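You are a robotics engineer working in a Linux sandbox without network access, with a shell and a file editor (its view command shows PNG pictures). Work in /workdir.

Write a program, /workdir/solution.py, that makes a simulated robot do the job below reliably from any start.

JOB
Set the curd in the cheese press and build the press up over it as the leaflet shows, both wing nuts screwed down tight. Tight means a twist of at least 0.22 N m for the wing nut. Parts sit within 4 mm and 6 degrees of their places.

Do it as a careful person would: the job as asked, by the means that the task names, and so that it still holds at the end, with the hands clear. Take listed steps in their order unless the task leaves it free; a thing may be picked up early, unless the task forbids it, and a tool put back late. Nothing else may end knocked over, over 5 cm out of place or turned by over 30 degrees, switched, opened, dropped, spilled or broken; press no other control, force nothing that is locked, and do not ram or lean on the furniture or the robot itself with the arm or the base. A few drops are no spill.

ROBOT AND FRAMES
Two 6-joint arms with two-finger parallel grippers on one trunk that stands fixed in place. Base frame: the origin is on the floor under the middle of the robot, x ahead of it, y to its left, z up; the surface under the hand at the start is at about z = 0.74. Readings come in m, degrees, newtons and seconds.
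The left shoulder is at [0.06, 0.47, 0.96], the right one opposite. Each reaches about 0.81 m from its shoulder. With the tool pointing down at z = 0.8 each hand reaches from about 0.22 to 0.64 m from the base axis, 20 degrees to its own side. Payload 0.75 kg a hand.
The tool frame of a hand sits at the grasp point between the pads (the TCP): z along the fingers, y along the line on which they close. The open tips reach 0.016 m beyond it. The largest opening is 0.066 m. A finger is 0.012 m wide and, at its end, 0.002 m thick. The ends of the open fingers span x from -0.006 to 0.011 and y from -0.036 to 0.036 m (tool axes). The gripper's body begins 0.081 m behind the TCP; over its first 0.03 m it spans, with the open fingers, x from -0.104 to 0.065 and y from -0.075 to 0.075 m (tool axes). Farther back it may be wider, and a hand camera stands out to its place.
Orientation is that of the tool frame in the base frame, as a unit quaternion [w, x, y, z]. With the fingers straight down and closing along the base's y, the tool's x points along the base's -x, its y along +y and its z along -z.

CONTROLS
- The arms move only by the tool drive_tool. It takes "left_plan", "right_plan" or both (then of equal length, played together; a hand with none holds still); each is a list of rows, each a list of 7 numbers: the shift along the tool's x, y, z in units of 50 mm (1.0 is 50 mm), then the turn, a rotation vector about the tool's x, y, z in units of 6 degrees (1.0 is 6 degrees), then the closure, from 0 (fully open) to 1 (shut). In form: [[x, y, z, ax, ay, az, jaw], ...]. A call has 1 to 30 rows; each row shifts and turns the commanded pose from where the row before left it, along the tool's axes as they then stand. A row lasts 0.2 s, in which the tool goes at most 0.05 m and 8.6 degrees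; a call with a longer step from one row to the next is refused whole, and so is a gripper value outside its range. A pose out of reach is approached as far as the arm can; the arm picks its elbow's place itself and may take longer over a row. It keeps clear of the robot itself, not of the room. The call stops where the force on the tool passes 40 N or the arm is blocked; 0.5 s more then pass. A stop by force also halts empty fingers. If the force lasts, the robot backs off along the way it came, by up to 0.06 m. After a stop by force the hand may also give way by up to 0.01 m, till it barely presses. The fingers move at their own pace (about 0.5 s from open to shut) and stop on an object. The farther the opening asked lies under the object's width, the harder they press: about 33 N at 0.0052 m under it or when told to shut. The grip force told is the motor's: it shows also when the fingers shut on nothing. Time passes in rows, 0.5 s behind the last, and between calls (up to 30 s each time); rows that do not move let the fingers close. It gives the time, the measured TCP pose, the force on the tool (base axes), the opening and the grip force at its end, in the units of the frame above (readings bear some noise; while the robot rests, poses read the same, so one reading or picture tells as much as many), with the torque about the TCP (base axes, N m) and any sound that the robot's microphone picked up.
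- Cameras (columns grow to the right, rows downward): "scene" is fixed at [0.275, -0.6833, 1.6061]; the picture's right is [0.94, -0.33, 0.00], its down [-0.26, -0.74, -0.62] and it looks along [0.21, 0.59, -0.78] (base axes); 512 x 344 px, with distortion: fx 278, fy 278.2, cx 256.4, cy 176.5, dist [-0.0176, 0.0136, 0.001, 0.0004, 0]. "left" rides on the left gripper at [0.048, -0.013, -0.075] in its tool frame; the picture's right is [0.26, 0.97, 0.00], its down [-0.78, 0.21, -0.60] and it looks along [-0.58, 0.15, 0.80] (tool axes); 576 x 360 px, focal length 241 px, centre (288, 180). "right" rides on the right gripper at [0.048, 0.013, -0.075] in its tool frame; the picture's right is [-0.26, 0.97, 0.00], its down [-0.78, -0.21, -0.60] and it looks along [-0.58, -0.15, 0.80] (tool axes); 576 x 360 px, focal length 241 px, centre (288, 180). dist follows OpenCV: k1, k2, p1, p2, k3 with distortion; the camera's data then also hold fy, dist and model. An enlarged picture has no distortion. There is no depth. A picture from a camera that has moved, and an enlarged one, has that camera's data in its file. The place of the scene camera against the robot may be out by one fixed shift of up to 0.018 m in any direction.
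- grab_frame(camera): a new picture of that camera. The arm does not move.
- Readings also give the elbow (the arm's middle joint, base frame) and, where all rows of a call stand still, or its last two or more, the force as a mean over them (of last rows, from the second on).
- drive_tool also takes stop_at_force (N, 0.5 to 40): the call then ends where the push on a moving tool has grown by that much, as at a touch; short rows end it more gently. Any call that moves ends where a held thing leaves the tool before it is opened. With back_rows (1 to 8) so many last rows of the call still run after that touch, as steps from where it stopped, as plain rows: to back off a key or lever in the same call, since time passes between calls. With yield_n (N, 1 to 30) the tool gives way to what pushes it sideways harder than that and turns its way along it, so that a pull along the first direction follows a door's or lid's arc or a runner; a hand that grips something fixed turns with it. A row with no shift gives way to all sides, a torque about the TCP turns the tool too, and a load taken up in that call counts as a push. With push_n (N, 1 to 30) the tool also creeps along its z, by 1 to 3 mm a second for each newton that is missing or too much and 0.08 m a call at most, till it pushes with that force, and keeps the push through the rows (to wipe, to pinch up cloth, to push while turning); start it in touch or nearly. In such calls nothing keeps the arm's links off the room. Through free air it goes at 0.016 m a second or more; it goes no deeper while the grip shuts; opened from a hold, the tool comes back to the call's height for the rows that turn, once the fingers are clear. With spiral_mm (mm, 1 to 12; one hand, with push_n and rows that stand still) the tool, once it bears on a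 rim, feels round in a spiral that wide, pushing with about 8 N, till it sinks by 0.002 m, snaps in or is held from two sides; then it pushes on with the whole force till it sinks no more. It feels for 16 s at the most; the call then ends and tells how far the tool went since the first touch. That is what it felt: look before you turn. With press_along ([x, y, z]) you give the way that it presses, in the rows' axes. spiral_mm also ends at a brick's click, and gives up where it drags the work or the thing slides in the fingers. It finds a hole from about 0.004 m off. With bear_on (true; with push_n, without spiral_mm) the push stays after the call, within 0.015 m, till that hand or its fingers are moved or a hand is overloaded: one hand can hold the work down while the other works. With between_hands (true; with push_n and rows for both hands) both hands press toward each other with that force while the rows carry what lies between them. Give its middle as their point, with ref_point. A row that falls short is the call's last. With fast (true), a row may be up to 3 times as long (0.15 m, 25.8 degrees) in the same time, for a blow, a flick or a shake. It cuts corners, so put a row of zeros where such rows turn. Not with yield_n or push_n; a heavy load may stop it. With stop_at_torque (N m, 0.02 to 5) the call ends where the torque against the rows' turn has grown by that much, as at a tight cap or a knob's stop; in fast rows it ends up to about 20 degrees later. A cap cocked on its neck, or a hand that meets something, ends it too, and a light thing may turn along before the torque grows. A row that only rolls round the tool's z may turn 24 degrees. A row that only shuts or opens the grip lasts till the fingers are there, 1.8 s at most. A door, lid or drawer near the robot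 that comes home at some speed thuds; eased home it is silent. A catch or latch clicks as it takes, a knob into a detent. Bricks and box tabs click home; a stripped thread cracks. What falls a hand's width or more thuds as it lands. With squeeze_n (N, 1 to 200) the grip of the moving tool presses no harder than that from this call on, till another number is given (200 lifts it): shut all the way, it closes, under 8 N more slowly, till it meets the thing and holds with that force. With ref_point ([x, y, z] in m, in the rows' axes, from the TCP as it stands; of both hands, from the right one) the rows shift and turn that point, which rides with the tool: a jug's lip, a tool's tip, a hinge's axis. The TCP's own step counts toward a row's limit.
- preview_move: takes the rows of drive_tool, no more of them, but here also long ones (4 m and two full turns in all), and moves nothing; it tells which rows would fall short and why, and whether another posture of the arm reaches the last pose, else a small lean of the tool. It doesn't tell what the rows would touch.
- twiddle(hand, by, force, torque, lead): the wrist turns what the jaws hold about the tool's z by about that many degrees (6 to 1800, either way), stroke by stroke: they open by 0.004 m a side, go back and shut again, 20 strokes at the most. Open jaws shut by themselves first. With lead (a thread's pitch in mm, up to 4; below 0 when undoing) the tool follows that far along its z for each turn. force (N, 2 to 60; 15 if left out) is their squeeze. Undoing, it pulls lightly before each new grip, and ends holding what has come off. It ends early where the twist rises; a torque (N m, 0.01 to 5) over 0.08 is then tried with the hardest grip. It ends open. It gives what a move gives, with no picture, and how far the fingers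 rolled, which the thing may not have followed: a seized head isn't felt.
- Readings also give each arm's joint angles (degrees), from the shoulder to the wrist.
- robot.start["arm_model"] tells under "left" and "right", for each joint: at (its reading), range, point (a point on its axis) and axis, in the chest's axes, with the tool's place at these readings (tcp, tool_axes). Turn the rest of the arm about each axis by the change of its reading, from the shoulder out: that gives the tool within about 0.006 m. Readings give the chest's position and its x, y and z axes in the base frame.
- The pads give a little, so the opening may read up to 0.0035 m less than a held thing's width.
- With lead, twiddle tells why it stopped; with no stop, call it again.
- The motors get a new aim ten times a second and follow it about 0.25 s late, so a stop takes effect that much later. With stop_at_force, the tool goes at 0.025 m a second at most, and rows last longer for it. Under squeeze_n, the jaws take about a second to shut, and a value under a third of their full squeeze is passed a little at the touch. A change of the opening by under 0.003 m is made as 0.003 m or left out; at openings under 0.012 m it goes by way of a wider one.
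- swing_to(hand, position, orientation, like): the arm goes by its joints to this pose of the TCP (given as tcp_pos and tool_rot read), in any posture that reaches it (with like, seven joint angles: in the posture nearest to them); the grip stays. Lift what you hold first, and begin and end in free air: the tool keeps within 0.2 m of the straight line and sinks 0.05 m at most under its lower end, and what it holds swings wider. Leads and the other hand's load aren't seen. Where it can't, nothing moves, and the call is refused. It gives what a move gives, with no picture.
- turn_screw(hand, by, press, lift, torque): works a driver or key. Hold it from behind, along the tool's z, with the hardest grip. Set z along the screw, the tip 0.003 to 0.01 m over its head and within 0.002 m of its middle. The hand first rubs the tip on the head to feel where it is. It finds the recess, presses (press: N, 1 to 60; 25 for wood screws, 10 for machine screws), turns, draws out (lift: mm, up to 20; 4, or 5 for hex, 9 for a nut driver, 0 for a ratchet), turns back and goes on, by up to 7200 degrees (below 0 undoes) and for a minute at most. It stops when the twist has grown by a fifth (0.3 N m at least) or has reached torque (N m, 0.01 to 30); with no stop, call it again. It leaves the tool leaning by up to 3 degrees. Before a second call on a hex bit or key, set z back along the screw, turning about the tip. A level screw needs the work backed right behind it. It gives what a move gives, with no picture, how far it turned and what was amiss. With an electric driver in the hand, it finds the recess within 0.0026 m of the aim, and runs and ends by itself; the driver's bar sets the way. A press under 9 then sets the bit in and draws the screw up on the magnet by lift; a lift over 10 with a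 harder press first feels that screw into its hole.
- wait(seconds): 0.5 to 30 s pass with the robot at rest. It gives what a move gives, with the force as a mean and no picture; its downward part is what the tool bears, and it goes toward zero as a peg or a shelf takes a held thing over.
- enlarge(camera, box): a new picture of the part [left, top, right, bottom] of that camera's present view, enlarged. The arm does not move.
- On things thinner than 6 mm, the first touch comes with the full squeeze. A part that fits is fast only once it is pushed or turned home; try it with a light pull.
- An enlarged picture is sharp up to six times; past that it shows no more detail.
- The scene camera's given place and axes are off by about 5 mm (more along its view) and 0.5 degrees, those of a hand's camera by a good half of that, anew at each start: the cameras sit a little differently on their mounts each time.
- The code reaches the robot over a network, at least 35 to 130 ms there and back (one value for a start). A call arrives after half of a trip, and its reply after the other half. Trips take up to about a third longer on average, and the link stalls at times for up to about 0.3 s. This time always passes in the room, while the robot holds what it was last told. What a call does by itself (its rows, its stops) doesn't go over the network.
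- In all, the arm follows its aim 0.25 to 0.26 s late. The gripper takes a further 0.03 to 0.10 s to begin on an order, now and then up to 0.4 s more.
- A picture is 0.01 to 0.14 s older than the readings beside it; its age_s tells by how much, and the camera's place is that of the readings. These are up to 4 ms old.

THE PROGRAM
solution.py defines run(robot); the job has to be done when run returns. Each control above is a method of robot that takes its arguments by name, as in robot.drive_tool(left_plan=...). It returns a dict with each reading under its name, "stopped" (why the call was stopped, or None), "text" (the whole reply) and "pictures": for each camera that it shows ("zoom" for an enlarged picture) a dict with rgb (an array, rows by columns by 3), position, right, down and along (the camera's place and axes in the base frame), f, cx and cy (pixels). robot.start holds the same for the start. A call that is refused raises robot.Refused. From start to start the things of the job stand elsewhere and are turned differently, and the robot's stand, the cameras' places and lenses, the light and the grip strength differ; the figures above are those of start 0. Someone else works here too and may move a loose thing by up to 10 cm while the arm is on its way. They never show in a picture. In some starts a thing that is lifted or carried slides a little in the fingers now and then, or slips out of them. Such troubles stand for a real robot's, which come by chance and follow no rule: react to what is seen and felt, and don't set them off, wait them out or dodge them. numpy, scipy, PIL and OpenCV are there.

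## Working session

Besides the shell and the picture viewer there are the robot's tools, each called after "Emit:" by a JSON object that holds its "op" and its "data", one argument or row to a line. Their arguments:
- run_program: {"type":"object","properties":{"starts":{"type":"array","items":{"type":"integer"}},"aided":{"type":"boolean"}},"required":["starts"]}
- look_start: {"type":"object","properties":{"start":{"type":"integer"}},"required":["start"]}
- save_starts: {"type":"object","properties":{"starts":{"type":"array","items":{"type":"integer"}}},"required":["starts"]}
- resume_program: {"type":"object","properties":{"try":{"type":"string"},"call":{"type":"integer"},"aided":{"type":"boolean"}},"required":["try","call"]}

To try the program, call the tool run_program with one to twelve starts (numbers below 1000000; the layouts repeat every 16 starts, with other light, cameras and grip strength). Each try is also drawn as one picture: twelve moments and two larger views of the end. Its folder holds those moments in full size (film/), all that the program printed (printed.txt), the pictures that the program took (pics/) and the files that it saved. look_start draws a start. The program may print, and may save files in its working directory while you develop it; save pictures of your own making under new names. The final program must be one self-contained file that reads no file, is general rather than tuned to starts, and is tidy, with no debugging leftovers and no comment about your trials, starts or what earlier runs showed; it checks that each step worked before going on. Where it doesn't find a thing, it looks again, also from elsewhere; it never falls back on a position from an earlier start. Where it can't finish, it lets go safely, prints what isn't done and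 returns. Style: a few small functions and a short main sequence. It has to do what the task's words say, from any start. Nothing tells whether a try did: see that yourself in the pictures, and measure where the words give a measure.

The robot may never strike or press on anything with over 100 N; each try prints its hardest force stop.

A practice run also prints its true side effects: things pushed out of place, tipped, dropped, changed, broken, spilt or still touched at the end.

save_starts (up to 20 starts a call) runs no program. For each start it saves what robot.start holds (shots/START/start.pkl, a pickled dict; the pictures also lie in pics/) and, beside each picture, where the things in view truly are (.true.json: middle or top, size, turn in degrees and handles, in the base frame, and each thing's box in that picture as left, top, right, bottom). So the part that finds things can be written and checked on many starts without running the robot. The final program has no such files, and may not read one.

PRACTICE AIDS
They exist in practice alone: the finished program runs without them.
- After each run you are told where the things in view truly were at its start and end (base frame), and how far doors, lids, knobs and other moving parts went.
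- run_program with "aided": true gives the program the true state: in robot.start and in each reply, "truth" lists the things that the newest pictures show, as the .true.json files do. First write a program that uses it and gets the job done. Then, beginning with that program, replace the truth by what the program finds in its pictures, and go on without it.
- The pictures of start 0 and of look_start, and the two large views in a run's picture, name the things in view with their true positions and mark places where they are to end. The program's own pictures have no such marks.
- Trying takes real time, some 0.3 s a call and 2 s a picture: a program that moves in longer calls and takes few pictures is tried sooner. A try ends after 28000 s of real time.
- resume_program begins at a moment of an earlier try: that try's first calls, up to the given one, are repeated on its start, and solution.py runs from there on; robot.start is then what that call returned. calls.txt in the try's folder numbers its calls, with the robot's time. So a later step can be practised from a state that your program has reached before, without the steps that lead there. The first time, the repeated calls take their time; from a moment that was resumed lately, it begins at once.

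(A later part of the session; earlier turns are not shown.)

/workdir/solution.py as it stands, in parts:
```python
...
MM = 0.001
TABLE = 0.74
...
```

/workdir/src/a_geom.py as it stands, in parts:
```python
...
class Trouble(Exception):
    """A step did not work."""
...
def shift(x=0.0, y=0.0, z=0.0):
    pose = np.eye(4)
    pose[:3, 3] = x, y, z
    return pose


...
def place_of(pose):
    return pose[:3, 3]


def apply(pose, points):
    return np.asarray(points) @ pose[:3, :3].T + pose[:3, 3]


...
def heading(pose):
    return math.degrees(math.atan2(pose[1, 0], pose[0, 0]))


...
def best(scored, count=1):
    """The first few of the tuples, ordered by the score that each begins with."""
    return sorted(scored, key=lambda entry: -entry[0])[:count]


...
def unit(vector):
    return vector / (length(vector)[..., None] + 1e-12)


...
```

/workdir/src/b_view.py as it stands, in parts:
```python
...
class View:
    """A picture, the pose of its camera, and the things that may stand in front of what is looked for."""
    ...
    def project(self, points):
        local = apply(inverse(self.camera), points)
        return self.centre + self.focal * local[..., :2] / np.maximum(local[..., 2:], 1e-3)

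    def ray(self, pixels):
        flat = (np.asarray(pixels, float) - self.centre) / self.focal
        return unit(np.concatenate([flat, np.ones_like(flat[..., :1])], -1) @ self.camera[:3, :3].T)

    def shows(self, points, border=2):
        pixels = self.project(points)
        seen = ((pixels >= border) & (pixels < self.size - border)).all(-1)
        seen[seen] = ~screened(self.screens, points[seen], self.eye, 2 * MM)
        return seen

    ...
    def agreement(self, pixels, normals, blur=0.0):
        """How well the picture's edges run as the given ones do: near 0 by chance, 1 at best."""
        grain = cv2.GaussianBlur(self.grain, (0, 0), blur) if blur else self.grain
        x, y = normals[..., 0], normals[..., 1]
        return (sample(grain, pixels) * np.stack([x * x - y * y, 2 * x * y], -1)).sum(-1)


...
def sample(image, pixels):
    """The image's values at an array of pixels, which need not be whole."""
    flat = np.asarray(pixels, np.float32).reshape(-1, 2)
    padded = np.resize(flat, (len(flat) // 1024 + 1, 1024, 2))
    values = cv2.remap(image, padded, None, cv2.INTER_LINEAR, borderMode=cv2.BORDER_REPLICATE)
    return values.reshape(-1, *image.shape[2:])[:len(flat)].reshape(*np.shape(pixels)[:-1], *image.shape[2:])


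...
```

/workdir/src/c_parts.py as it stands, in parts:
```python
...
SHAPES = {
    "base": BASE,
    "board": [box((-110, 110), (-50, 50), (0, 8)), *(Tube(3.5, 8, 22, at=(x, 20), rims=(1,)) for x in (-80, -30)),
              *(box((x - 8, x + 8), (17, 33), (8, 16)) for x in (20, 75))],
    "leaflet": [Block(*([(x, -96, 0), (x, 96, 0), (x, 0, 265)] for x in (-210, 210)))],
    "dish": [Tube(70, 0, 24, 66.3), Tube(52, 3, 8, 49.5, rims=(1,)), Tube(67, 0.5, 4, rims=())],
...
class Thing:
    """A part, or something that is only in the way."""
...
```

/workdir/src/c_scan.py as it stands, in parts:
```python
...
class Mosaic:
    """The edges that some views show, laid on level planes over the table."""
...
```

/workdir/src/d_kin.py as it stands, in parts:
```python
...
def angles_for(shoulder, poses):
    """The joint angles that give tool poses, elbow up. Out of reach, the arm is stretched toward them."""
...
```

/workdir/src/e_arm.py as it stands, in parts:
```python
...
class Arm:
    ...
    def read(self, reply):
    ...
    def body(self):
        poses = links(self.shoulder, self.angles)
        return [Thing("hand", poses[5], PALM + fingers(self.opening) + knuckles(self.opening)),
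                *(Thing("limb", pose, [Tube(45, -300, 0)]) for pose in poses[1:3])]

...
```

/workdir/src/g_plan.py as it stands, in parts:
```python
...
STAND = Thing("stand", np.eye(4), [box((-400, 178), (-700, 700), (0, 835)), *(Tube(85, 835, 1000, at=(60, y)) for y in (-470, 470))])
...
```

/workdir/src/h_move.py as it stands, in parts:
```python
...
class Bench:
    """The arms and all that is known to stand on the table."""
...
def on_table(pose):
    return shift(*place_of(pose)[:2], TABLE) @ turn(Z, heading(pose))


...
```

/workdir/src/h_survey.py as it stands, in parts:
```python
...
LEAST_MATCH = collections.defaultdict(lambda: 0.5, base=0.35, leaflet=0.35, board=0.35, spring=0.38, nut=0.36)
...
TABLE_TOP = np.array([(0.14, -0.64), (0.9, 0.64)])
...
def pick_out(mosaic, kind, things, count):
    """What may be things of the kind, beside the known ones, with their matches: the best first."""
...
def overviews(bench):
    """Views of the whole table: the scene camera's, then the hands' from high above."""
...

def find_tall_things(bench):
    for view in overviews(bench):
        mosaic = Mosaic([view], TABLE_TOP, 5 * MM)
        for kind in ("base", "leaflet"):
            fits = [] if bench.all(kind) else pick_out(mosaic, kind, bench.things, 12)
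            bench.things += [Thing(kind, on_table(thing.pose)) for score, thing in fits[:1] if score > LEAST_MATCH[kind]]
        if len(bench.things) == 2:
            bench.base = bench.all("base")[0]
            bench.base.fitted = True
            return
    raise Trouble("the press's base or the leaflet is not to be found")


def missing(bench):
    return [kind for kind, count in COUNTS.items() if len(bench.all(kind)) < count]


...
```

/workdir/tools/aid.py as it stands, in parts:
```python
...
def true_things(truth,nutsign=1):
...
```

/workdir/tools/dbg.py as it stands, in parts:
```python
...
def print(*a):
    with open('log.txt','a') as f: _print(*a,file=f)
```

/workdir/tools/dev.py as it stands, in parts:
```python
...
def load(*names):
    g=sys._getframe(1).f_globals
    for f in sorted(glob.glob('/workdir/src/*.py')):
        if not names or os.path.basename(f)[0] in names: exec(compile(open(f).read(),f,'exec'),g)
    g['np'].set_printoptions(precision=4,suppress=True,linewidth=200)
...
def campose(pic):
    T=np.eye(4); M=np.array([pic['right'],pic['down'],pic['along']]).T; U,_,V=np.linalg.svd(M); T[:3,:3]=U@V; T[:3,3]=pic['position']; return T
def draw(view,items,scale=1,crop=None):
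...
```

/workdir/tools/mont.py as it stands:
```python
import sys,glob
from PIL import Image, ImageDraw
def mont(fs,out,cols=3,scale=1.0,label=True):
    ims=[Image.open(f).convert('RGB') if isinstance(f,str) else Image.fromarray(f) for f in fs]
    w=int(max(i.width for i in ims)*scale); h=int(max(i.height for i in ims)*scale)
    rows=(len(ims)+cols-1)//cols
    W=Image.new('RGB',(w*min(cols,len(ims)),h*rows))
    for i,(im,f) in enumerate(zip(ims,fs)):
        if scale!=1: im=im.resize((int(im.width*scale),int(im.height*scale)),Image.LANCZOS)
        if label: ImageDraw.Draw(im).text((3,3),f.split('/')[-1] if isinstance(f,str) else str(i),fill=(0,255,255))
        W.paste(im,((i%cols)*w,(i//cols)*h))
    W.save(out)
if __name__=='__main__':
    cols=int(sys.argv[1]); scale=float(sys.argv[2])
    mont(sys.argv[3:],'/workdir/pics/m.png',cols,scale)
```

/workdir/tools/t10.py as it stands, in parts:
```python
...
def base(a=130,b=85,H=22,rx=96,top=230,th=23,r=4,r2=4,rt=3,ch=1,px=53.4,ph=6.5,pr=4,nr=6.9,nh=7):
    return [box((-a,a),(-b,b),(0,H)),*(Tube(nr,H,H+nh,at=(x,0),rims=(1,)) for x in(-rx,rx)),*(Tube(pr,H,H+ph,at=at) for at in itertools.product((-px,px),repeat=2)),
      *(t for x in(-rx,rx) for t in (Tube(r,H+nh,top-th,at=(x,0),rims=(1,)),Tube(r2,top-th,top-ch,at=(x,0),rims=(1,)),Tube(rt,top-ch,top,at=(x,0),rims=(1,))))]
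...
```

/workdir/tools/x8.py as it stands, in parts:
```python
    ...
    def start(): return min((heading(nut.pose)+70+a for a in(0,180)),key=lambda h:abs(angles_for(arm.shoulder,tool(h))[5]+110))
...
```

```bash
cd /workdir; cat src_old24/i_fit.py; cat tools/dbg.py tools/aid.py tools/x7.py tools/s4.py tools/build.py tools/dev.py tools/lg.sh tools/fake.py
```

```text
# ---------------------------------------------------------------- building the press

# A part's place on the base (mm): along the rods' line, the height of its foot, and the height at which it meets its guide.
Step = collections.namedtuple("Step", "kind x foot entry guide")
STEPS = [Step("dish", 0, 26, 35, "base"), Step("hoop", 0, 30, 35, "dish"), Step("follower", 0, 78, 105, "hoop"),
         Step("block", 0, 92, 110, "follower"), Step("bar", 0, 137, ROD_TOP, "base"),
         *(Step("spring", x, 155, ROD_TOP, "base") for x in (ROD_X, -ROD_X)), Step("bar", 0, 195, ROD_TOP, "base"),
         *(Step("washer", x, 213, ROD_TOP, "base") for x in (ROD_X, -ROD_X)),
         *(Step("nut", x, 223, ROD_TOP, "base") for x in (ROD_X, -ROD_X))]
HOVER, PECK, LEDGE = 0.024, 0.007, 206


def guide_of(bench, step):
    return next(thing for thing in bench.things if thing.kind == step.guide)


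def at_height(bench, step, height):
    """The part's pose on its way to its place, with its foot at the height (mm)."""
    spot = apply(guide_of(bench, step).pose, step.x * MM * X)
    return shift(*spot[:2], TABLE + height * MM) @ turn(Z, heading(bench.base.pose))


def peephole(bench, arm, tool, points):
    """A pose somewhat above the tool's, from which the camera looks down on the points past the load and the fingers."""
    thing, held = arm.load
    across = (0, -0.02, 0.02, -0.04, 0.04)
    poses = np.array([shift(*by) @ tool for by in itertools.product(across, across, (HOVER, 0.045, 0.065))])
    angles = angles_for(arm.shoulder, poses)
    costs = 0.2 * strain(angles) + np.where(room(arm, angles, bench.things) > 0.01, 0, np.inf)
    costs += 8 * length(poses[:, :3, 3] - place_of(tool))
    for index, pose in enumerate(poses):
        camera = pose @ camera_mount(arm.side)
        eye, local = place_of(camera), apply(inverse(camera), points)
        seen = (abs(FOCAL * local[:, :2]) < 0.45 * FRAME * local[:, 2:]).all(1)
        seen &= ~hidden(thing.solids, pose @ held, points, eye, 3 * MM) & ~hidden(fingers(arm.opening), pose, points, eye, 3 * MM)
        costs[index] -= 3 * seen.mean() + unit(eye - points.mean(0))[2]
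    return poses[costs.argmin()]


def find_mouth(bench, arm, grip, step):
    """Brings the load near its guide and looks at both. Gives the part's pose where it is to meet the guide."""
    (thing, held), guide = arm.load, guide_of(bench, step)
    mouth = tool_for(bench, arm, thing, at_height(bench, step, step.entry), 0, HOVER, grip._replace(pose=inverse(held))) @ held
    points = apply(guide.pose, outer_points(guide.kind))
    apart = np.min([solid.distance(apply(inverse(mouth), points)) for solid in thing.solids], axis=0)
    points = points[apart < 0.02]
    go(bench, arm, peephole(bench, arm, mouth @ inverse(held), points))
    look_at_load(bench, arm)
    view = look(bench, arm, np.r_[points + 8 * MM, points - 8 * MM], guide)
    score, pose = locate(guide.solids, guide.pose, [view], spread_of(2, 0.5, 0.01, 0.01 if step.x else 0.3))
    if score < 0.3:
        raise Trouble(f"the {guide.kind} is not where it was")
    return pose @ inverse(guide.pose) @ mouth


def sink(bench, arm, pose):
    """Lowers the load to a pose. Gives how far its highest corner stays above that."""
    thing, held = arm.load
    arm.glide([pose @ inverse(held)], 0.004, learn=0)
    look_at_load(bench, arm); print('  sink', round((pose[2, 3] - TABLE) * 1e3), step_between(pose, thing.pose) * U, arm.force, 'call', CALLS[0])
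    return (corners_of(thing.solids, thing.pose) - corners_of(thing.solids, pose))[:, 2].max()


def work_in(bench, arm, mouth):
    """Pecks at the likeliest spots round the mouth until the load sinks in. Gives the mouth where it turned out to be."""
    thing, grid = arm.load[0], np.arange(-4, 4.1, 0.2) * MM
    offsets = np.stack(np.meshgrid(grid, grid), -1)
    belief = np.exp(-0.5 * (length(offsets) / (1.2 * MM)) ** 2)
    for _ in range(16):
        aim = shift(*offsets.reshape(-1, 2)[ndimage.gaussian_filter(belief, 3).argmax()]) @ mouth
        arm.settle(shift(0, 0, 3 * MM) @ aim @ inverse(arm.load[1]))
        stuck = sink(bench, arm, shift(0, 0, -PECK) @ aim) > PECK - 2 * MM
        tried = (place_of(thing.pose) - place_of(mouth))[:2]
        if not stuck:
            return shift(*tried) @ mouth
        belief *= 1 - 0.85 * np.exp(-(length(offsets - tried) / MM) ** 4)
    raise Trouble(f"the {thing.kind} did not go in")


def seat(bench, arm, grip, step):
    """Works the load onto its guide, lowers it as far as it goes freely and the hand has room, and lets it go."""
    thing = arm.load[0]
    mouth, height = find_mouth(bench, arm, grip, step), step.entry
    arm.glide([shift(0, 0, HOVER) @ mouth @ inverse(arm.load[1])])
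    if step.entry - step.foot > 10:
        mouth, height = work_in(bench, arm, mouth), step.entry - PECK / MM
    else:
        arm.settle(shift(0, 0, 3 * MM) @ mouth @ inverse(arm.load[1]))
    if step.foot < LEDGE < step.entry:
        down = shift(0, 0, (LEDGE - step.entry) * MM)
        mouth, height = inverse(down) @ work_in(bench, arm, down @ mouth), LEDGE - PECK / MM
    others = [other for other in bench.things if other is not thing]
    for height in np.linspace(height, step.foot, int((height - step.foot) / 18) + 2)[1:]:
        pose = shift(0, 0, (height - step.entry) * MM) @ mouth
        if not np.isfinite(tool_costs(arm, (pose @ inverse(arm.load[1]))[None], grip.opening, 0, 0, others)[0]):
            print('  no room'); break
        if sink(bench, arm, pose) > PECK:
            break
    rise = place_of(mouth)[2] - place_of(thing.pose)[2] + HOVER
    thing.pose = shift(0, 0, (step.foot - step.entry) * MM) @ mouth
    let_go(arm, grip.opening, rise)


def set_down(bench, arm, grip, pose):
    """Puts the load on the table."""
    thing, held = arm.load
    pose = tool_for(bench, arm, thing, pose, 0, LIFT, grip._replace(pose=inverse(held))) @ held
    go(bench, arm, shift(0, 0, LIFT) @ pose @ inverse(held))
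    look_at_load(bench, arm)
    arm.settle(shift(0, 0, 6 * MM) @ pose @ inverse(arm.load[1]), 1.5 * MM)
    arm.glide([pose @ inverse(arm.load[1])], 0.003, learn=0); print('  set', step_between(pose, arm.pose @ arm.load[1]) * U, arm.force)
    thing.pose = pose
    let_go(arm, grip.opening, LIFT)


def fit_part(bench, step):
    thing = next(thing for thing in bench.things if thing.kind == step.kind and not thing.fitted)
    release = max(step.foot, min(step.entry, LEDGE) - PECK / MM)
    goal = at_height(bench, step, release)
    while True:
        if examine(bench, thing) < 0.35:
            raise Trouble(f"the {thing.kind} is not where it was")
        print('  examined', place_of(thing.pose) * 1e3, thing.pose[2, :3])
        arm, grip, pose = next_move(bench.arms, thing, goal, (step.entry - release) * MM + HOVER, bench.things)
        print(step.kind, arm.side, 'lean', round(180 - tilt(grip.pose)), (place_of(grip.pose) * 1e3).round(), 'final' if pose is goal else 'via', 'call', CALLS[0])
        take(bench, arm, thing, grip); print('  opening', arm.opening)
        if pose is goal:
            break
        set_down(bench, arm, grip, pose)
    checkpoint(bench, 'held', grip=tuple(grip), step=STEPS.index(step))
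    finish(bench, arm, grip, step)


def finish(bench, arm, grip, step):
    thing = arm.load[0]
    seat(bench, arm, grip, step)
    thing.fitted = True
    view = look(bench, arm, corners_of(thing.solids, thing.pose, 0.01), thing)
    score, pose = locate(thing.solids, thing.pose, [view], spread_of(1.5, 1, 1, 1))
    if score > 0.35:
        thing.pose = shift(*(place_of(pose) - place_of(thing.pose)) * [1, 1, 0]) @ thing.pose
# development only: logs every fit as an overlay picture
import pickle,time,os
np.set_printoptions(precision=2,suppress=True,linewidth=200)
N=[0]; U=np.array([1e3,1e3,1e3,1,1,1]); CALLS=[0]; LAST={}
def kind_of(solids): return next((k for k,s in SHAPES.items() if s is solids),'x%d'%len(solids))
def overlay(view,items,name):
    im=np.clip(view.colours,0,255).astype(np.uint8).copy()
    for k,(solids,pose) in enumerate(items):
        for u in view.outline(solids,pose,5)[1]:
            x,y=int(round(u[0])),int(round(u[1]))
            if 0<=y<im.shape[0] and 0<=x<im.shape[1]: im[y,x]=[(0,255,0),(255,0,255),(0,255,255)][k%3]
    N[0]+=1; cv2.imwrite('o%03d_%s.jpg'%(N[0],name),im[:,:,::-1],[1,92]); return N[0]
_locate=locate
def locate(thing,guess,views,spread,*a,**k):
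    r=_locate(thing,guess,views,spread,*a,**k)
    for v in views[-2:]: n=overlay(v.of(thing),[(thing.solids,r[1])],thing.kind)
    print('  o%d'%n,thing.kind,'match %.2f'%r[0],'step',step_between(guess,r[1])*U); return r
class Spy:
    def __init__(s,r): s.r=r; s.start=r.start; s.Refused=r.Refused; s.truth=r.start.get('truth')
    def __getattr__(s,n):
        def f(*a,**k):
            CALLS[0]+=1; o=getattr(s.r,n)(*a,**k); LAST['reply']=o
            if o.get('truth') and o.get('pictures'): s.truth=o['truth']
            if o.get('stopped'): print('  STOPPED call',CALLS[0],n,o['stopped'])
            for w in('thud','click','crack','sound','heard'):
                if w in o['text'] : print('  SOUND call',CALLS[0],[l for l in o['text'].splitlines() if w in l][:1]); break
            return o
        return f
def report(robot,base_name='press base'):
    robot.grab_frame(camera='scene'); T=robot.truth; b=[t for t in T if t['name']==base_name]
    if not b: return
    b=b[0]; B=shift(*b['centre'][:2],TABLE)@turn(Z,b['yaw'])
    print('  TRUTH base',b['centre'],b['yaw'],b['tilt'],[(t['name'].split()[-1],(apply(inverse(B),[*t['centre'][:2],t['foot_top_z'][0]])*1e3).round().tolist(),t['tilt']) for t in T if t is not b and (abs(apply(inverse(B),t['centre'])[:2])<[.13,.085]).all()])
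def checkpoint(bench,tag,**extra):
    arms=[{k:v for k,v in a.__dict__.items() if k not in('robot','reply','load')}|dict(load=a.load and (bench.things.index(a.load[0]),a.load[1])) for a in bench.arms]
    pickle.dump(dict(call=CALLS[0],arms=arms,things=[{k:v for k,v in t.__dict__.items() if k!='solids'} for t in bench.things],extra=extra),open('ck%04d_%s%s.pkl'%(CALLS[0],tag,extra.get('step','')),'wb'))
def restore(robot):
    import base64; c=pickle.loads(base64.b64decode(CHECKPOINT)); bench=Bench(robot); CALLS[0]=c['call']
    for d in c['things']: t=Thing(d['kind'],d['pose']); t.__dict__.update(d); bench.things.append(t)
    bench.base=next(t for t in bench.things if t.kind=='base')
    for a,d in zip(bench.arms,c['arms']): a.__dict__.update(d); a.load=d['load'] and (bench.things[d['load'][0]],d['load'][1])
    return bench,c['extra']
_print=print
def print(*a):
    with open('log.txt','a') as f: _print(*a,file=f)
KINDS={'base':'base','dish':'dish','hoop':'hoop','follower':'follower','block':'block','bar':'bar','spring':'spring','washer':'washer','nut':'nut','board':'board','leaflet':'leaflet'}
def true_things(truth,nutsign=1):
    out=[]; seen=set()
    for t in truth:
        k=t['name'].split()[-1]; key=(k,tuple(t['centre']))
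        if k not in KINDS or key in seen: continue
        seen.add(key); lo,hi=bounds(SHAPES[k])
        if k=='nut': T=shift(*t['centre'])@turn(Z,t['yaw']-90+(0 if nutsign>0 else 180))@turn(Y,t['tilt'])@shift(0,0,-.0103)
        elif t['tilt']>5: T=shift(*t['centre'])@turn(Z,t['yaw'])@turn(Y,t['tilt'])@shift(0,0,-hi[2]/2)
        else: T=shift(*t['centre'][:2],t['foot_top_z'][0])@turn(Z,t['yaw'])
        out.append(Thing(k,T))
    if not any(t.kind=='leaflet' for t in out): out.append(Thing('leaflet',shift(.78,-.3,TABLE)@turn(Z,-90)))
    return out
SURVEY=False
def nut_sign(bench,arm,t):
    go(bench,arm,vantages(arm,points_on(t),[o for o in bench.things if o is not t],(.16,.35),(40,85),3))
    v=look(bench,arm,corners_of(t.solids,t.pose,.02)); c=shift(0,0,.0103)
    t.pose=best([locate(t,t.pose@c@turn(X,a)@inverse(c),[v],spread_of(4,1,1,5)) for a in(0,90,180,270)])[0][1]
def survey_shots(robot,bench):
    shots=[]; slab=Thing('slab',shift(0,0,TABLE),[box((200,900),(-700,700),(0,85))]); bench.things.append(slab)
    for arm in bench.arms:
        sign=1 if arm.side=='left' else -1
        for x,y in((.3,.5),(.55,.5),(.55,.3),(.3,.3),(.3,.1),(.58,.1)):
            p=np.array([x,sign*y,TABLE]); P=p+np.array([(a,b,0) for a in(-.13,0,.13) for b in(-.13,0,.13)])
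            for tool in vantages(arm,P+.09*Z,[t for t in bench.things if t.kind in('slab','base','leaflet')],(.25,.33),(55,90),2):
                try: go(bench,arm,[tool])
                except Trouble as e: print(e); continue
                v=arm.view(P); shots.append(dict(pic=LAST['reply']['pictures']['zoom'],camera=v.camera,tool=arm.pose,opening=arm.opening,aim=p))
    bench.things.remove(slab)
    for arm in bench.arms: park(bench,arm)
    scene=robot.grab_frame(camera='scene')['pictures']['scene']
    pickle.dump(dict(shots=shots,scene=scene,truth=robot.truth,base=bench.base.pose),open('survey.pkl','wb'))
def begin(robot):
    bench=Bench(robot)
    for arm in bench.arms:
        arm.drive([angles_for(arm.shoulder,shift(0,0,max(0,1.06-arm.pose[2,3]))@arm.pose)],.03); park(bench,arm)
    robot.grab_frame(camera='scene')
    bench.things=true_things(robot.truth); bench.base=base=[t for t in bench.things if t.kind=='base'][0]; B0=base.pose
    measure_arms(bench); print('calibrated',step_between(B0,base.pose)*U,CALLS)
    for t in bench.things:
        if t is not base: t.pose=base.pose@inverse(B0)@t.pose
    for t in bench.things:
        if t.kind=='nut': nut_sign(bench,bench.arms[1],t)
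    if SURVEY: survey_shots(robot,bench)
    return bench
def aided_recover(robot,bench):
    for arm in bench.arms:
        if arm.load: return False
        arm.grip(.04); arm.glide([shift(0,0,.04)@arm.pose]); park(bench,arm)
    robot.grab_frame(camera='scene'); T=true_things(robot.truth); B=[t for t in T if t.kind=='base'][0].pose
    loose=[t for t in T if t.kind not in('base','board','leaflet') and t.pose[2,3]<.762]
    for t in loose: t.pose=bench.base.pose@inverse(B)@t.pose
    old=[t for t in bench.things if not t.fitted and t.kind not in('base','board','leaflet')]
    for t in loose:
        if not any(o.kind==t.kind and length(place_of(o.pose)-place_of(t.pose))<.012 for o in old):
            gone=[o for o in old if o.kind==t.kind and not any(u.kind==o.kind and length(place_of(o.pose)-place_of(u.pose))<.012 for u in loose)]
            if gone: bench.things.remove(gone[0]); old.remove(gone[0])
            bench.things.append(t); print('  refound',t.kind,place_of(t.pose),tilt(t.pose))
            if t.kind=='nut': nut_sign(bench,bench.arms[1],t)
    return True
def run(robot):
    robot=Spy(robot); t0=time.time(); k=0; left=8
    if CHECKPOINT:
        bench,extra=restore(robot); k=extra['step']
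        if 'grip' in extra: finish(bench,next(a for a in bench.arms if a.load),Grip(*extra['grip']),STEPS[k]); report(robot); k+=1
    else: bench=begin(robot); aided_recover(robot,bench)
    while k<len(STEPS) and left:
        try:
            if not any(t.kind==STEPS[k].kind and not t.fitted for t in bench.things): raise Trouble('no '+STEPS[k].kind)
            checkpoint(bench,'step',step=k); fit_part(bench,STEPS[k]); report(robot); k+=1
        except Trouble as e:
            print('TROUBLE',e); left-=1
            if not aided_recover(robot,bench): break
    checkpoint(bench,'step',step=k)
    try:
        nuts=[t for t in bench.things if t.kind=='nut' and t.fitted]
        for nut in nuts+nuts[:1]: screw_down(bench,nut); report(robot)
    except Trouble as e: print('TROUBLE',e)
    for arm in bench.arms: park(bench,arm)
    report(robot); print(CALLS,time.time()-t0)
from dev import *; load(); exec(open('/workdir/tools/aid.py').read())
from lay import truth as lt
np.set_printoptions(precision=1)
class R: pass
for n in map(int,sys.argv[1].split(',')):
    r=R(); r.start=pickle.load(open(f'/workdir/shots/{n%16}/start.pkl','rb')); b=Bench(r); pic=r.start['pictures']['scene']
    if n>15:
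        pic=pickle.load(open(f'/workdir/runs/027_start{n}/tiles.pkl','rb'))['whole']
        for a in b.arms: a.readings=angles_for(a.shoulder,a.rest)
    T=true_things(lt(n%16)); v=View(pic,campose(pic),[STAND,*b.arms[0].body(),*b.arms[1].body()]); t0=time.time()
    M=Mosaic([v],TABLE_TOP,5*MM); out=[]
    for kind in('base','leaflet'):
        F=pick_out(M,kind,[],12); t=[t for t in T if t.kind==kind][0]
        F=[F[0]]+[f for f in F if length(place_of(f[1].pose-F[0][1].pose))>.03][:1]
        out+=[kind]+['%.2f e%.0f/%.0f'%(s,length(place_of(th.pose-t.pose))*1e3,(heading(th.pose)-heading(t.pose)+90)%180-90) for s,th in F]
    print(n,*out,'%.0fs'%(time.time()-t0))
import glob,sys,base64
args=[a for a in sys.argv[1:] if not a.endswith('.pkl')]; cks=[a for a in sys.argv[1:] if a.endswith('.pkl')]
src=''.join(open(f).read() for f in sorted(glob.glob('/workdir/src/*.py')))
for f in args: src+='\n\n'+open(f).read()
if args: src+='\nCHECKPOINT=%r\n'%(base64.b64encode(open(cks[0],'rb').read()) if cks else None)
open('/workdir/solution.py','w').write(src); compile(src,'solution.py','exec'); print(len(src.splitlines()),'lines')
import sys,pickle,json,glob,time
sys.path.insert(0,'/workdir/tools')
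from mont import mont
import os
def load(*names):
    g=sys._getframe(1).f_globals
    for f in sorted(glob.glob('/workdir/src/*.py')):
        if not names or os.path.basename(f)[0] in names: exec(compile(open(f).read(),f,'exec'),g)
    g['np'].set_printoptions(precision=4,suppress=True,linewidth=200)
import numpy as np, cv2
def campose(pic):
    T=np.eye(4); M=np.array([pic['right'],pic['down'],pic['along']]).T; U,_,V=np.linalg.svd(M); T[:3,:3]=U@V; T[:3,3]=pic['position']; return T
def draw(view,items,scale=1,crop=None):
    im=np.clip(view.colours,0,255).astype(np.uint8).copy()
    if scale!=1: im=cv2.resize(im,None,fx=scale,fy=scale,interpolation=cv2.INTER_CUBIC)
    for k,(solids,pose) in enumerate(items):
        _,px,_=view.outline(solids,pose,4/scale)
        for u in (px+0.5)*scale-0.5:
            x,y=int(round(u[0])),int(round(u[1]))
            if 0<=y<im.shape[0] and 0<=x<im.shape[1]: im[y,x]=[(0,255,0),(0,255,255),(255,0,255),(255,255,0)][k%4]
    return im
#!/bin/bash
# lg.sh RUN PATTERN : log from the first line that matches, without overlays
f=/workdir/runs/$1/log.txt; [ -f $f ] || f=/workdir/runs/$1/printed.txt
grep -v '^\.$' $f | grep -v -E '^(left_|right_|time|chest)' | awk "/$2/{f=1} f" | grep -v -E "${3:-^  o[0-9]+ }" | sed -e "s/TRUTH base \(.*\) \[('dish'.*('block', [^)]*)/TRUTH \1/" -e 's/; the commanded pose is now the measured one//' -e 's/drive_tool stopped//' | cut -c1-260
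# kinematic stand-in: no physics, no pictures
from dev import *
from lay import truth
class Fake:
    Refused=RuntimeError
    def __init__(s,n,G):
        s.G=G; s.start=pickle.load(open(f'/workdir/shots/{n%16}/start.pkl','rb')); s.r=dict(s.start); s.r['stopped']=None; s.r['text']=''; s.calls=0; s.rows=0; s.width=None; s.T={}
        for k in('left','right'):
            T=G['shift'](*s.r[k+'_tcp_pos']); T[:3,:3]=G['Rotation'].from_quat(np.roll(s.r[k+'_tool_rot'],-1)).as_matrix(); s.T[k]=T
    def drive_tool(s,left_plan=None,right_plan=None,**k):
        G=s.G; s.calls+=1
        for side,plan in(('left',left_plan),('right',right_plan)):
            if not plan: continue
            assert len(plan)<=30
            for r in plan:
                r=np.array(r,float); s.rows+=1
                assert np.linalg.norm(r[:3])<=1 and (np.linalg.norm(r[3:6])*6<=8.6 or (abs(r[5])<=4 and np.abs(r[3:5]).max()<1e-9)),r
                s.T[side]=s.T[side]@G['shift'](*r[:3]*.05)@G['turn'](r[3:6]*6,1)
            s.r[side+'_tcp_pos']=s.T[side][:3,3]; s.r[side+'_tool_rot']=np.roll(G['Rotation'].from_matrix(s.T[side][:3,:3]).as_quat(),1)
            s.r[side+'_opening']=max(.066*(1-r[6]),s.width or 0)
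        return dict(s.r)
```

```bash
cd /workdir; ls shots/0 shots/0/pics; python3 tools/mont.py 3 1 shots/{0,1,2,3,4,5,6,7,8}/pics/000_scene.png; cat tools/lay.py | head -30; python3 -c "
import json
for t in json.load(open('shots/0/pics/000_scene.true.json')): print(t)" 2>&1 | cut -c1-400 | tail -20
```

```text
shots/0:
pics
start.pkl

shots/0/pics:
000_left.json
000_left.png
000_left.true.json
000_right.json
000_right.png
000_right.true.json
000_scene.json
000_scene.png
000_scene.true.json
from dev import *
load('a')
def truth(n):
    T={}
    for c in('scene','left','right'):
        for t in json.load(open(f'/workdir/shots/{n}/pics/000_{c}.true.json'))['things']: T[(t['name'],tuple(t['centre']))]=t
    return list(T.values())
if __name__=='__main__':
  ims=[]
  for n in range(16):
    im=np.full((300,480,3),255,np.uint8); P=lambda p:(int(240-p[1]*400),int(360-p[0]*400))
    for y in(.47,-.47): cv2.circle(im,P((.06,y)),int(.55*400),(180,220,180),1)
    for t in truth(n):
        T=shift(*t['centre'])@turn(Z,t['yaw']); a,b=np.array(t['size'][:2])/2; k=t['name'].split()[-1]
        col={'base':(150,0,0),'nut':(0,0,255),'spring':(255,0,255),'washer':(200,150,0),'board':(120,120,120),'leaflet':(0,160,0)}.get(k,(0,0,0))
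        if k in('dish','hoop','follower','block','spring','washer'): cv2.circle(im,P(t['centre']),int(a*400),col,1)
        else: cv2.polylines(im,[np.array([P(apply(T,[x*a,y*b,0])) for x,y in((-1,-1),(1,-1),(1,1),(-1,1))])],True,col,1)
        if k=='base':
            for x in(-.096,.096): cv2.circle(im,P(apply(T,[x,0,0])),2,col,-1)
        if t['tilt'] not in(0,90) or (k=='nut' and t['centre'][2]>.75): print(n,t['name'],t['centre'],t['tilt'],t['foot_top_z'])
    cv2.line(im,P((.2,.6)),P((.2,-.6)),(0,0,0)); cv2.putText(im,str(n),(5,30),0,.8,(0,0,0),2); ims.append(im)
  mont(ims,'/workdir/pics/m.png',4,label=False)
time_s
things
```

View /workdir/pics/m.png

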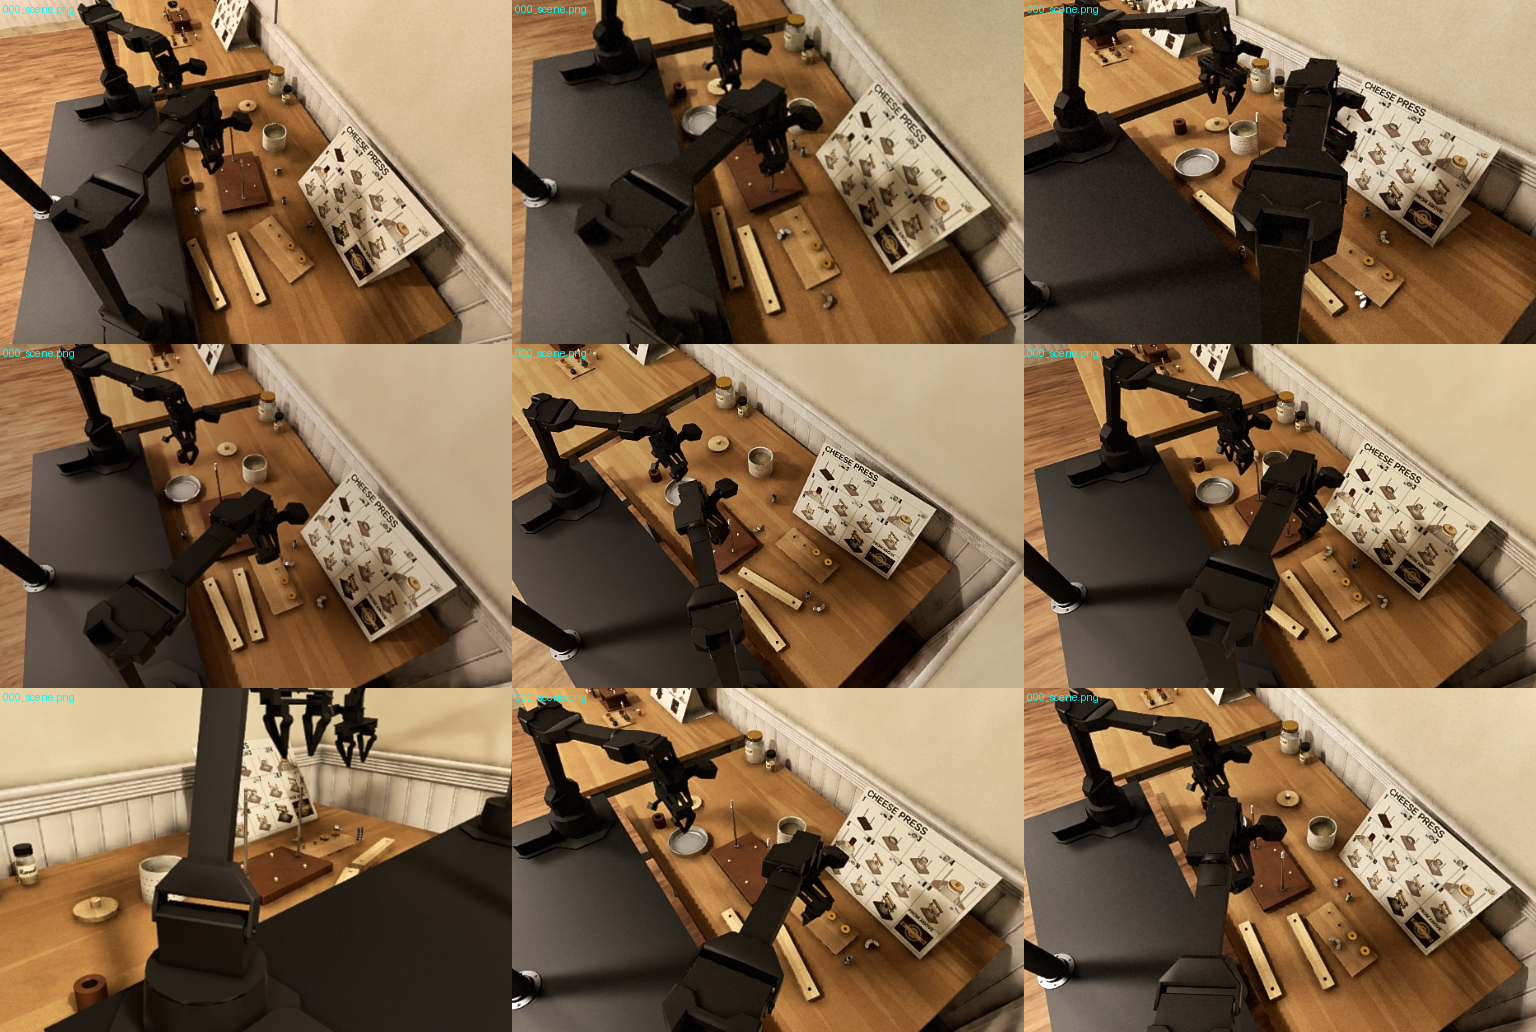

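```bash
cd /workdir/tools; cat > s5.py <<'E'
from dev import *; load(); exec(open('/workdir/tools/aid.py').read())
from lay import truth as lt
ims=[]
for n in (16,18,20,23,24,28):
    d=pickle.load(open(f'/workdir/runs/027_start{n}/tiles.pkl','rb')); pic=d['whole']
    t=[t for t in lt(n%16) if 'leaflet' in t['name']]
    print(n,[(x['centre'],x['size'],x['yaw']) for x in t])
    T=[t for t in true_things(lt(n%16)) if t.kind in('leaflet','base')]
    v=View(pic,campose(pic)); ims.append(draw(v,[(t.solids,t.pose) for t in T]))
mont([i for i in ims],'/workdir/pics/m.png',3,label=False)
for n in range(16):
    print(n,[(x['centre'],x['yaw']) for x in lt(n) if 'leaflet' in x['name']])
E
OMP_NUM_THREADS=1 python3 s5.py
```

```text
16 []
18 [([0.723, -0.205, 0.873], [0.42, 0.193, 0.265], -91.0)]
20 []
23 [([0.762, -0.272, 0.873], [0.42, 0.193, 0.265], -90.0)]
24 []
28 []
0 []
1 [([0.69, -0.277, 0.873], -87.0)]
2 [([0.723, -0.205, 0.873], -91.0)]
3 [([0.73, -0.301, 0.873], -88.0)]
4 []
5 [([0.711, -0.237, 0.873], -82.0)]
6 [([0.741, -0.27, 0.873], -87.0)]
7 [([0.762, -0.272, 0.873], -90.0)]
8 []
9 [([0.651, -0.388, 0.873], -97.0)]
10 [([0.718, -0.232, 0.873], -88.0)]
11 [([0.735, -0.409, 0.873], -95.0)]
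12 []
13 []
14 [([0.743, -0.216, 0.873], -91.0)]
15 [([0.757, -0.24, 0.873], -84.0)]
```

View /workdir/pics/m.png

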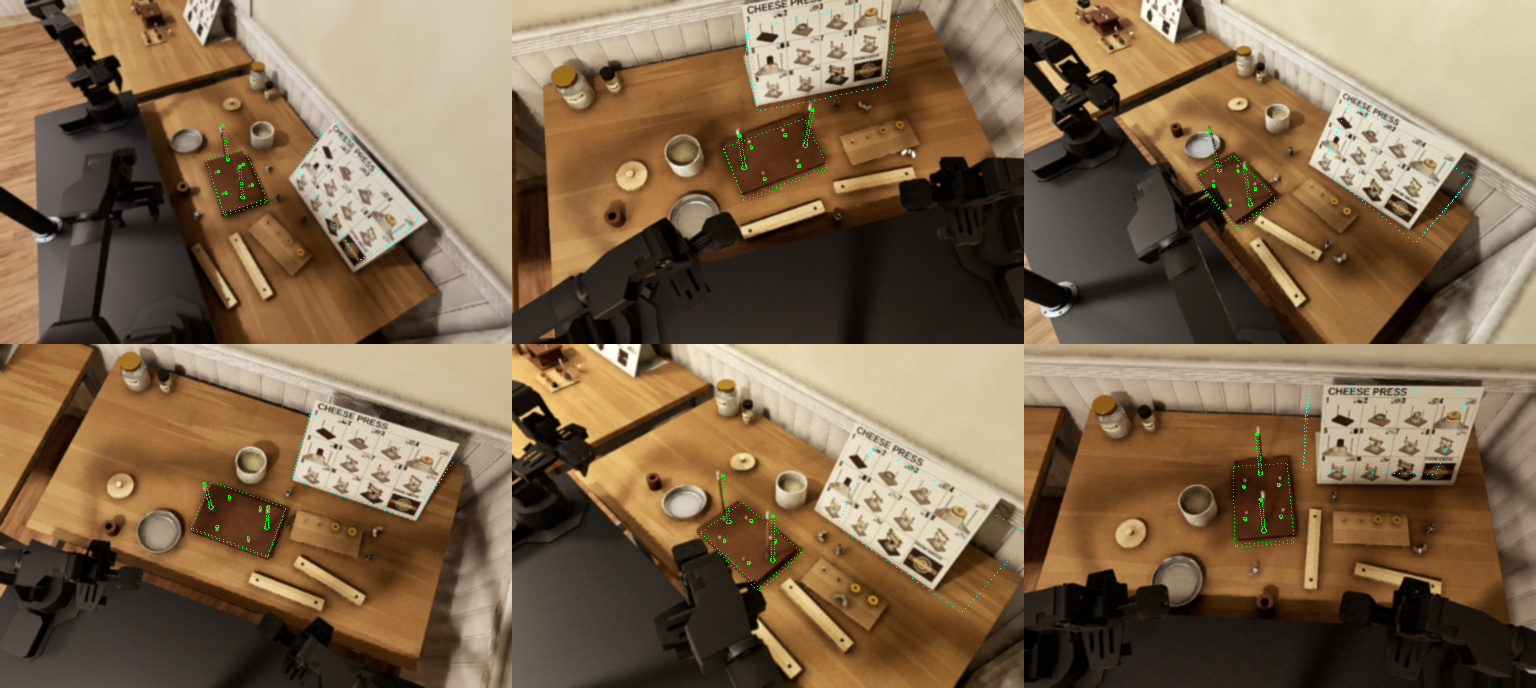

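```bash
cd /workdir; cat tools/ed.py; python3 - <<'E'
import re
p='/workdir/src/h_survey.py'; s=open(p).read()
old=s[s.index("def find_tall_things"):s.index("def missing")]
new='''def spot_leaflet(view):
    """The score and the pose with which the four sides of the leaflet's face best suit a view."""
    face = SHAPES["leaflet"][0].corners[[0, 3, 5, 2]]
    points = np.linspace(face, np.roll(face, 1, 0), 18, axis=1)
    spots = np.array(list(itertools.product(np.arange(0.45, 0.95, 0.008), np.arange(-0.6, 0.6, 0.008), [TABLE])))
    seen = view.shows(view.eye + 0.9 * view.ray(np.stack(np.meshgrid(*map(np.arange, view.size)), -1)), 4).astype(np.float32)
    fits = []
    for stance in (turn(Z, yaw) for yaw in range(-120, -59, 2)):
        pixels = view.project(spots[:, None, None] + apply(stance, points))
        scores = view.agreement(pixels, unit(pixels[:, :, -1:] - pixels[:, :, :1])[..., ::-1] * [1, -1], 1.5) * sample(seen, pixels)
        scores = np.sqrt(np.maximum(scores.mean(-1), 0)).mean(-1) ** 2
        fits.append((scores.max(), shift(*spots[scores.argmax()]) @ stance))
    return best(fits)[0]


def find_tall_things(bench):
    """Finds the press's base and the leaflet."""
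    for view in overviews(bench):
        bases = [(score, thing.pose) for score, thing in pick_out(Mosaic([view], TABLE_TOP, 5 * MM), "base", [], 12)]
        for kind, fits in (("base", bases), ("leaflet", [spot_leaflet(view)])):
            if not bench.all(kind):
                bench.things += [Thing(kind, on_table(pose)) for score, pose in fits[:1] if score > LEAST_MATCH[kind]]
        if len(bench.things) == 2:
            bench.base = bench.all("base")[0]
            bench.base.fitted = True
            return
    raise Trouble("the press's base or the leaflet is not to be found")


'''
open(p,'w').write(s.replace(old,new))
E
cd tools; cat > s6.py <<'E'
from dev import *; load(); exec(open('/workdir/tools/aid.py').read())
from lay import truth as lt
np.set_printoptions(precision=3)
class R: pass
ims=[]
for n in map(int,sys.argv[1].split(',')):
    r=R(); r.start=pickle.load(open(f'/workdir/shots/{n%16}/start.pkl','rb')); b=Bench(r); pic=r.start['pictures']['scene']
    if n>15:
        pic=pickle.load(open(f'/workdir/runs/027_start{n}/tiles.pkl','rb'))['whole']
        for a in b.arms: a.readings=angles_for(a.shoulder,a.rest)
    v=View(pic,campose(pic),[STAND,*b.arms[0].body(),*b.arms[1].body()]); t0=time.time()
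    s,p=spot_leaflet(v)
    print(n,'%.2f'%s,place_of(p)[:2],round(heading(p)),[(x['centre'][:2],x['yaw']) for x in lt(n%16) if 'leaflet' in x['name']],'%.0fs'%(time.time()-t0))
    ims.append(draw(v,[(SHAPES['leaflet'],p)])[::1,::1])
mont(ims,'/workdir/pics/m.png',4,label=False)
E
OMP_NUM_THREADS=1 python3 s6.py 0,1,2,3,4,5,6,7,8,9,10,11,12,13,14,15,16,18,20,23,24,28,30,31
```

```text
def edit(p,*pairs):
    p='/workdir/'+p; s=open(p).read()
    for a,b in pairs:
        assert a in s,(p,a); s=s.replace(a,b)
    open(p,'w').write(s)
def between(p,a,b,new):
    p='/workdir/'+p; s=open(p).read(); i=s.index(a); j=s.index(b,i+1) if b else len(s); open(p,'w').write(s[:i]+new+s[j:])
0 0.38 [ 0.762 -0.336] -90 [] 2s
1 0.37 [ 0.69  -0.288] -88 [([0.69, -0.277], -87.0)] 2s
2 0.25 [ 0.722 -0.208] -92 [([0.723, -0.205], -91.0)] 2s
3 0.38 [ 0.754 -0.296] -90 [([0.73, -0.301], -88.0)] 2s
4 0.44 [ 0.786 -0.24 ] -84 [] 2s
5 0.36 [ 0.73  -0.224] -82 [([0.711, -0.237], -82.0)] 2s
6 0.18 [ 0.602 -0.376] -76 [([0.741, -0.27], -87.0)] 2s
7 0.41 [ 0.77 -0.28] -92 [([0.762, -0.272], -90.0)] 2s
8 0.43 [ 0.802 -0.224] -88 [] 2s
9 0.30 [ 0.682 -0.392] -100 [([0.651, -0.388], -97.0)] 2s
10 0.44 [ 0.762 -0.216] -88 [([0.718, -0.232], -88.0)] 2s
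11 0.37 [ 0.762 -0.408] -96 [([0.735, -0.409], -95.0)] 2s
12 0.37 [ 0.714 -0.32 ] -90 [] 2s
13 0.32 [ 0.746 -0.408] -104 [] 2s
14 0.39 [ 0.762 -0.216] -88 [([0.743, -0.216], -91.0)] 2s
15 0.27 [0.642 0.208] -72 [([0.757, -0.24], -84.0)] 2s
16 0.40 [ 0.794 -0.312] -86 [] 2s
18 0.37 [ 0.754 -0.2  ] -92 [([0.723, -0.205], -91.0)] 2s
20 0.51 [ 0.794 -0.248] -84 [] 2s
23 0.50 [ 0.762 -0.272] -88 [([0.762, -0.272], -90.0)] 2s
24 0.48 [ 0.794 -0.208] -88 [] 2s
28 0.43 [ 0.754 -0.336] -88 [] 2s
30 0.41 [ 0.754 -0.208] -86 [([0.743, -0.216], -91.0)] 2s
31 0.46 [ 0.746 -0.232] -84 [([0.757, -0.24], -84.0)] 2s
```

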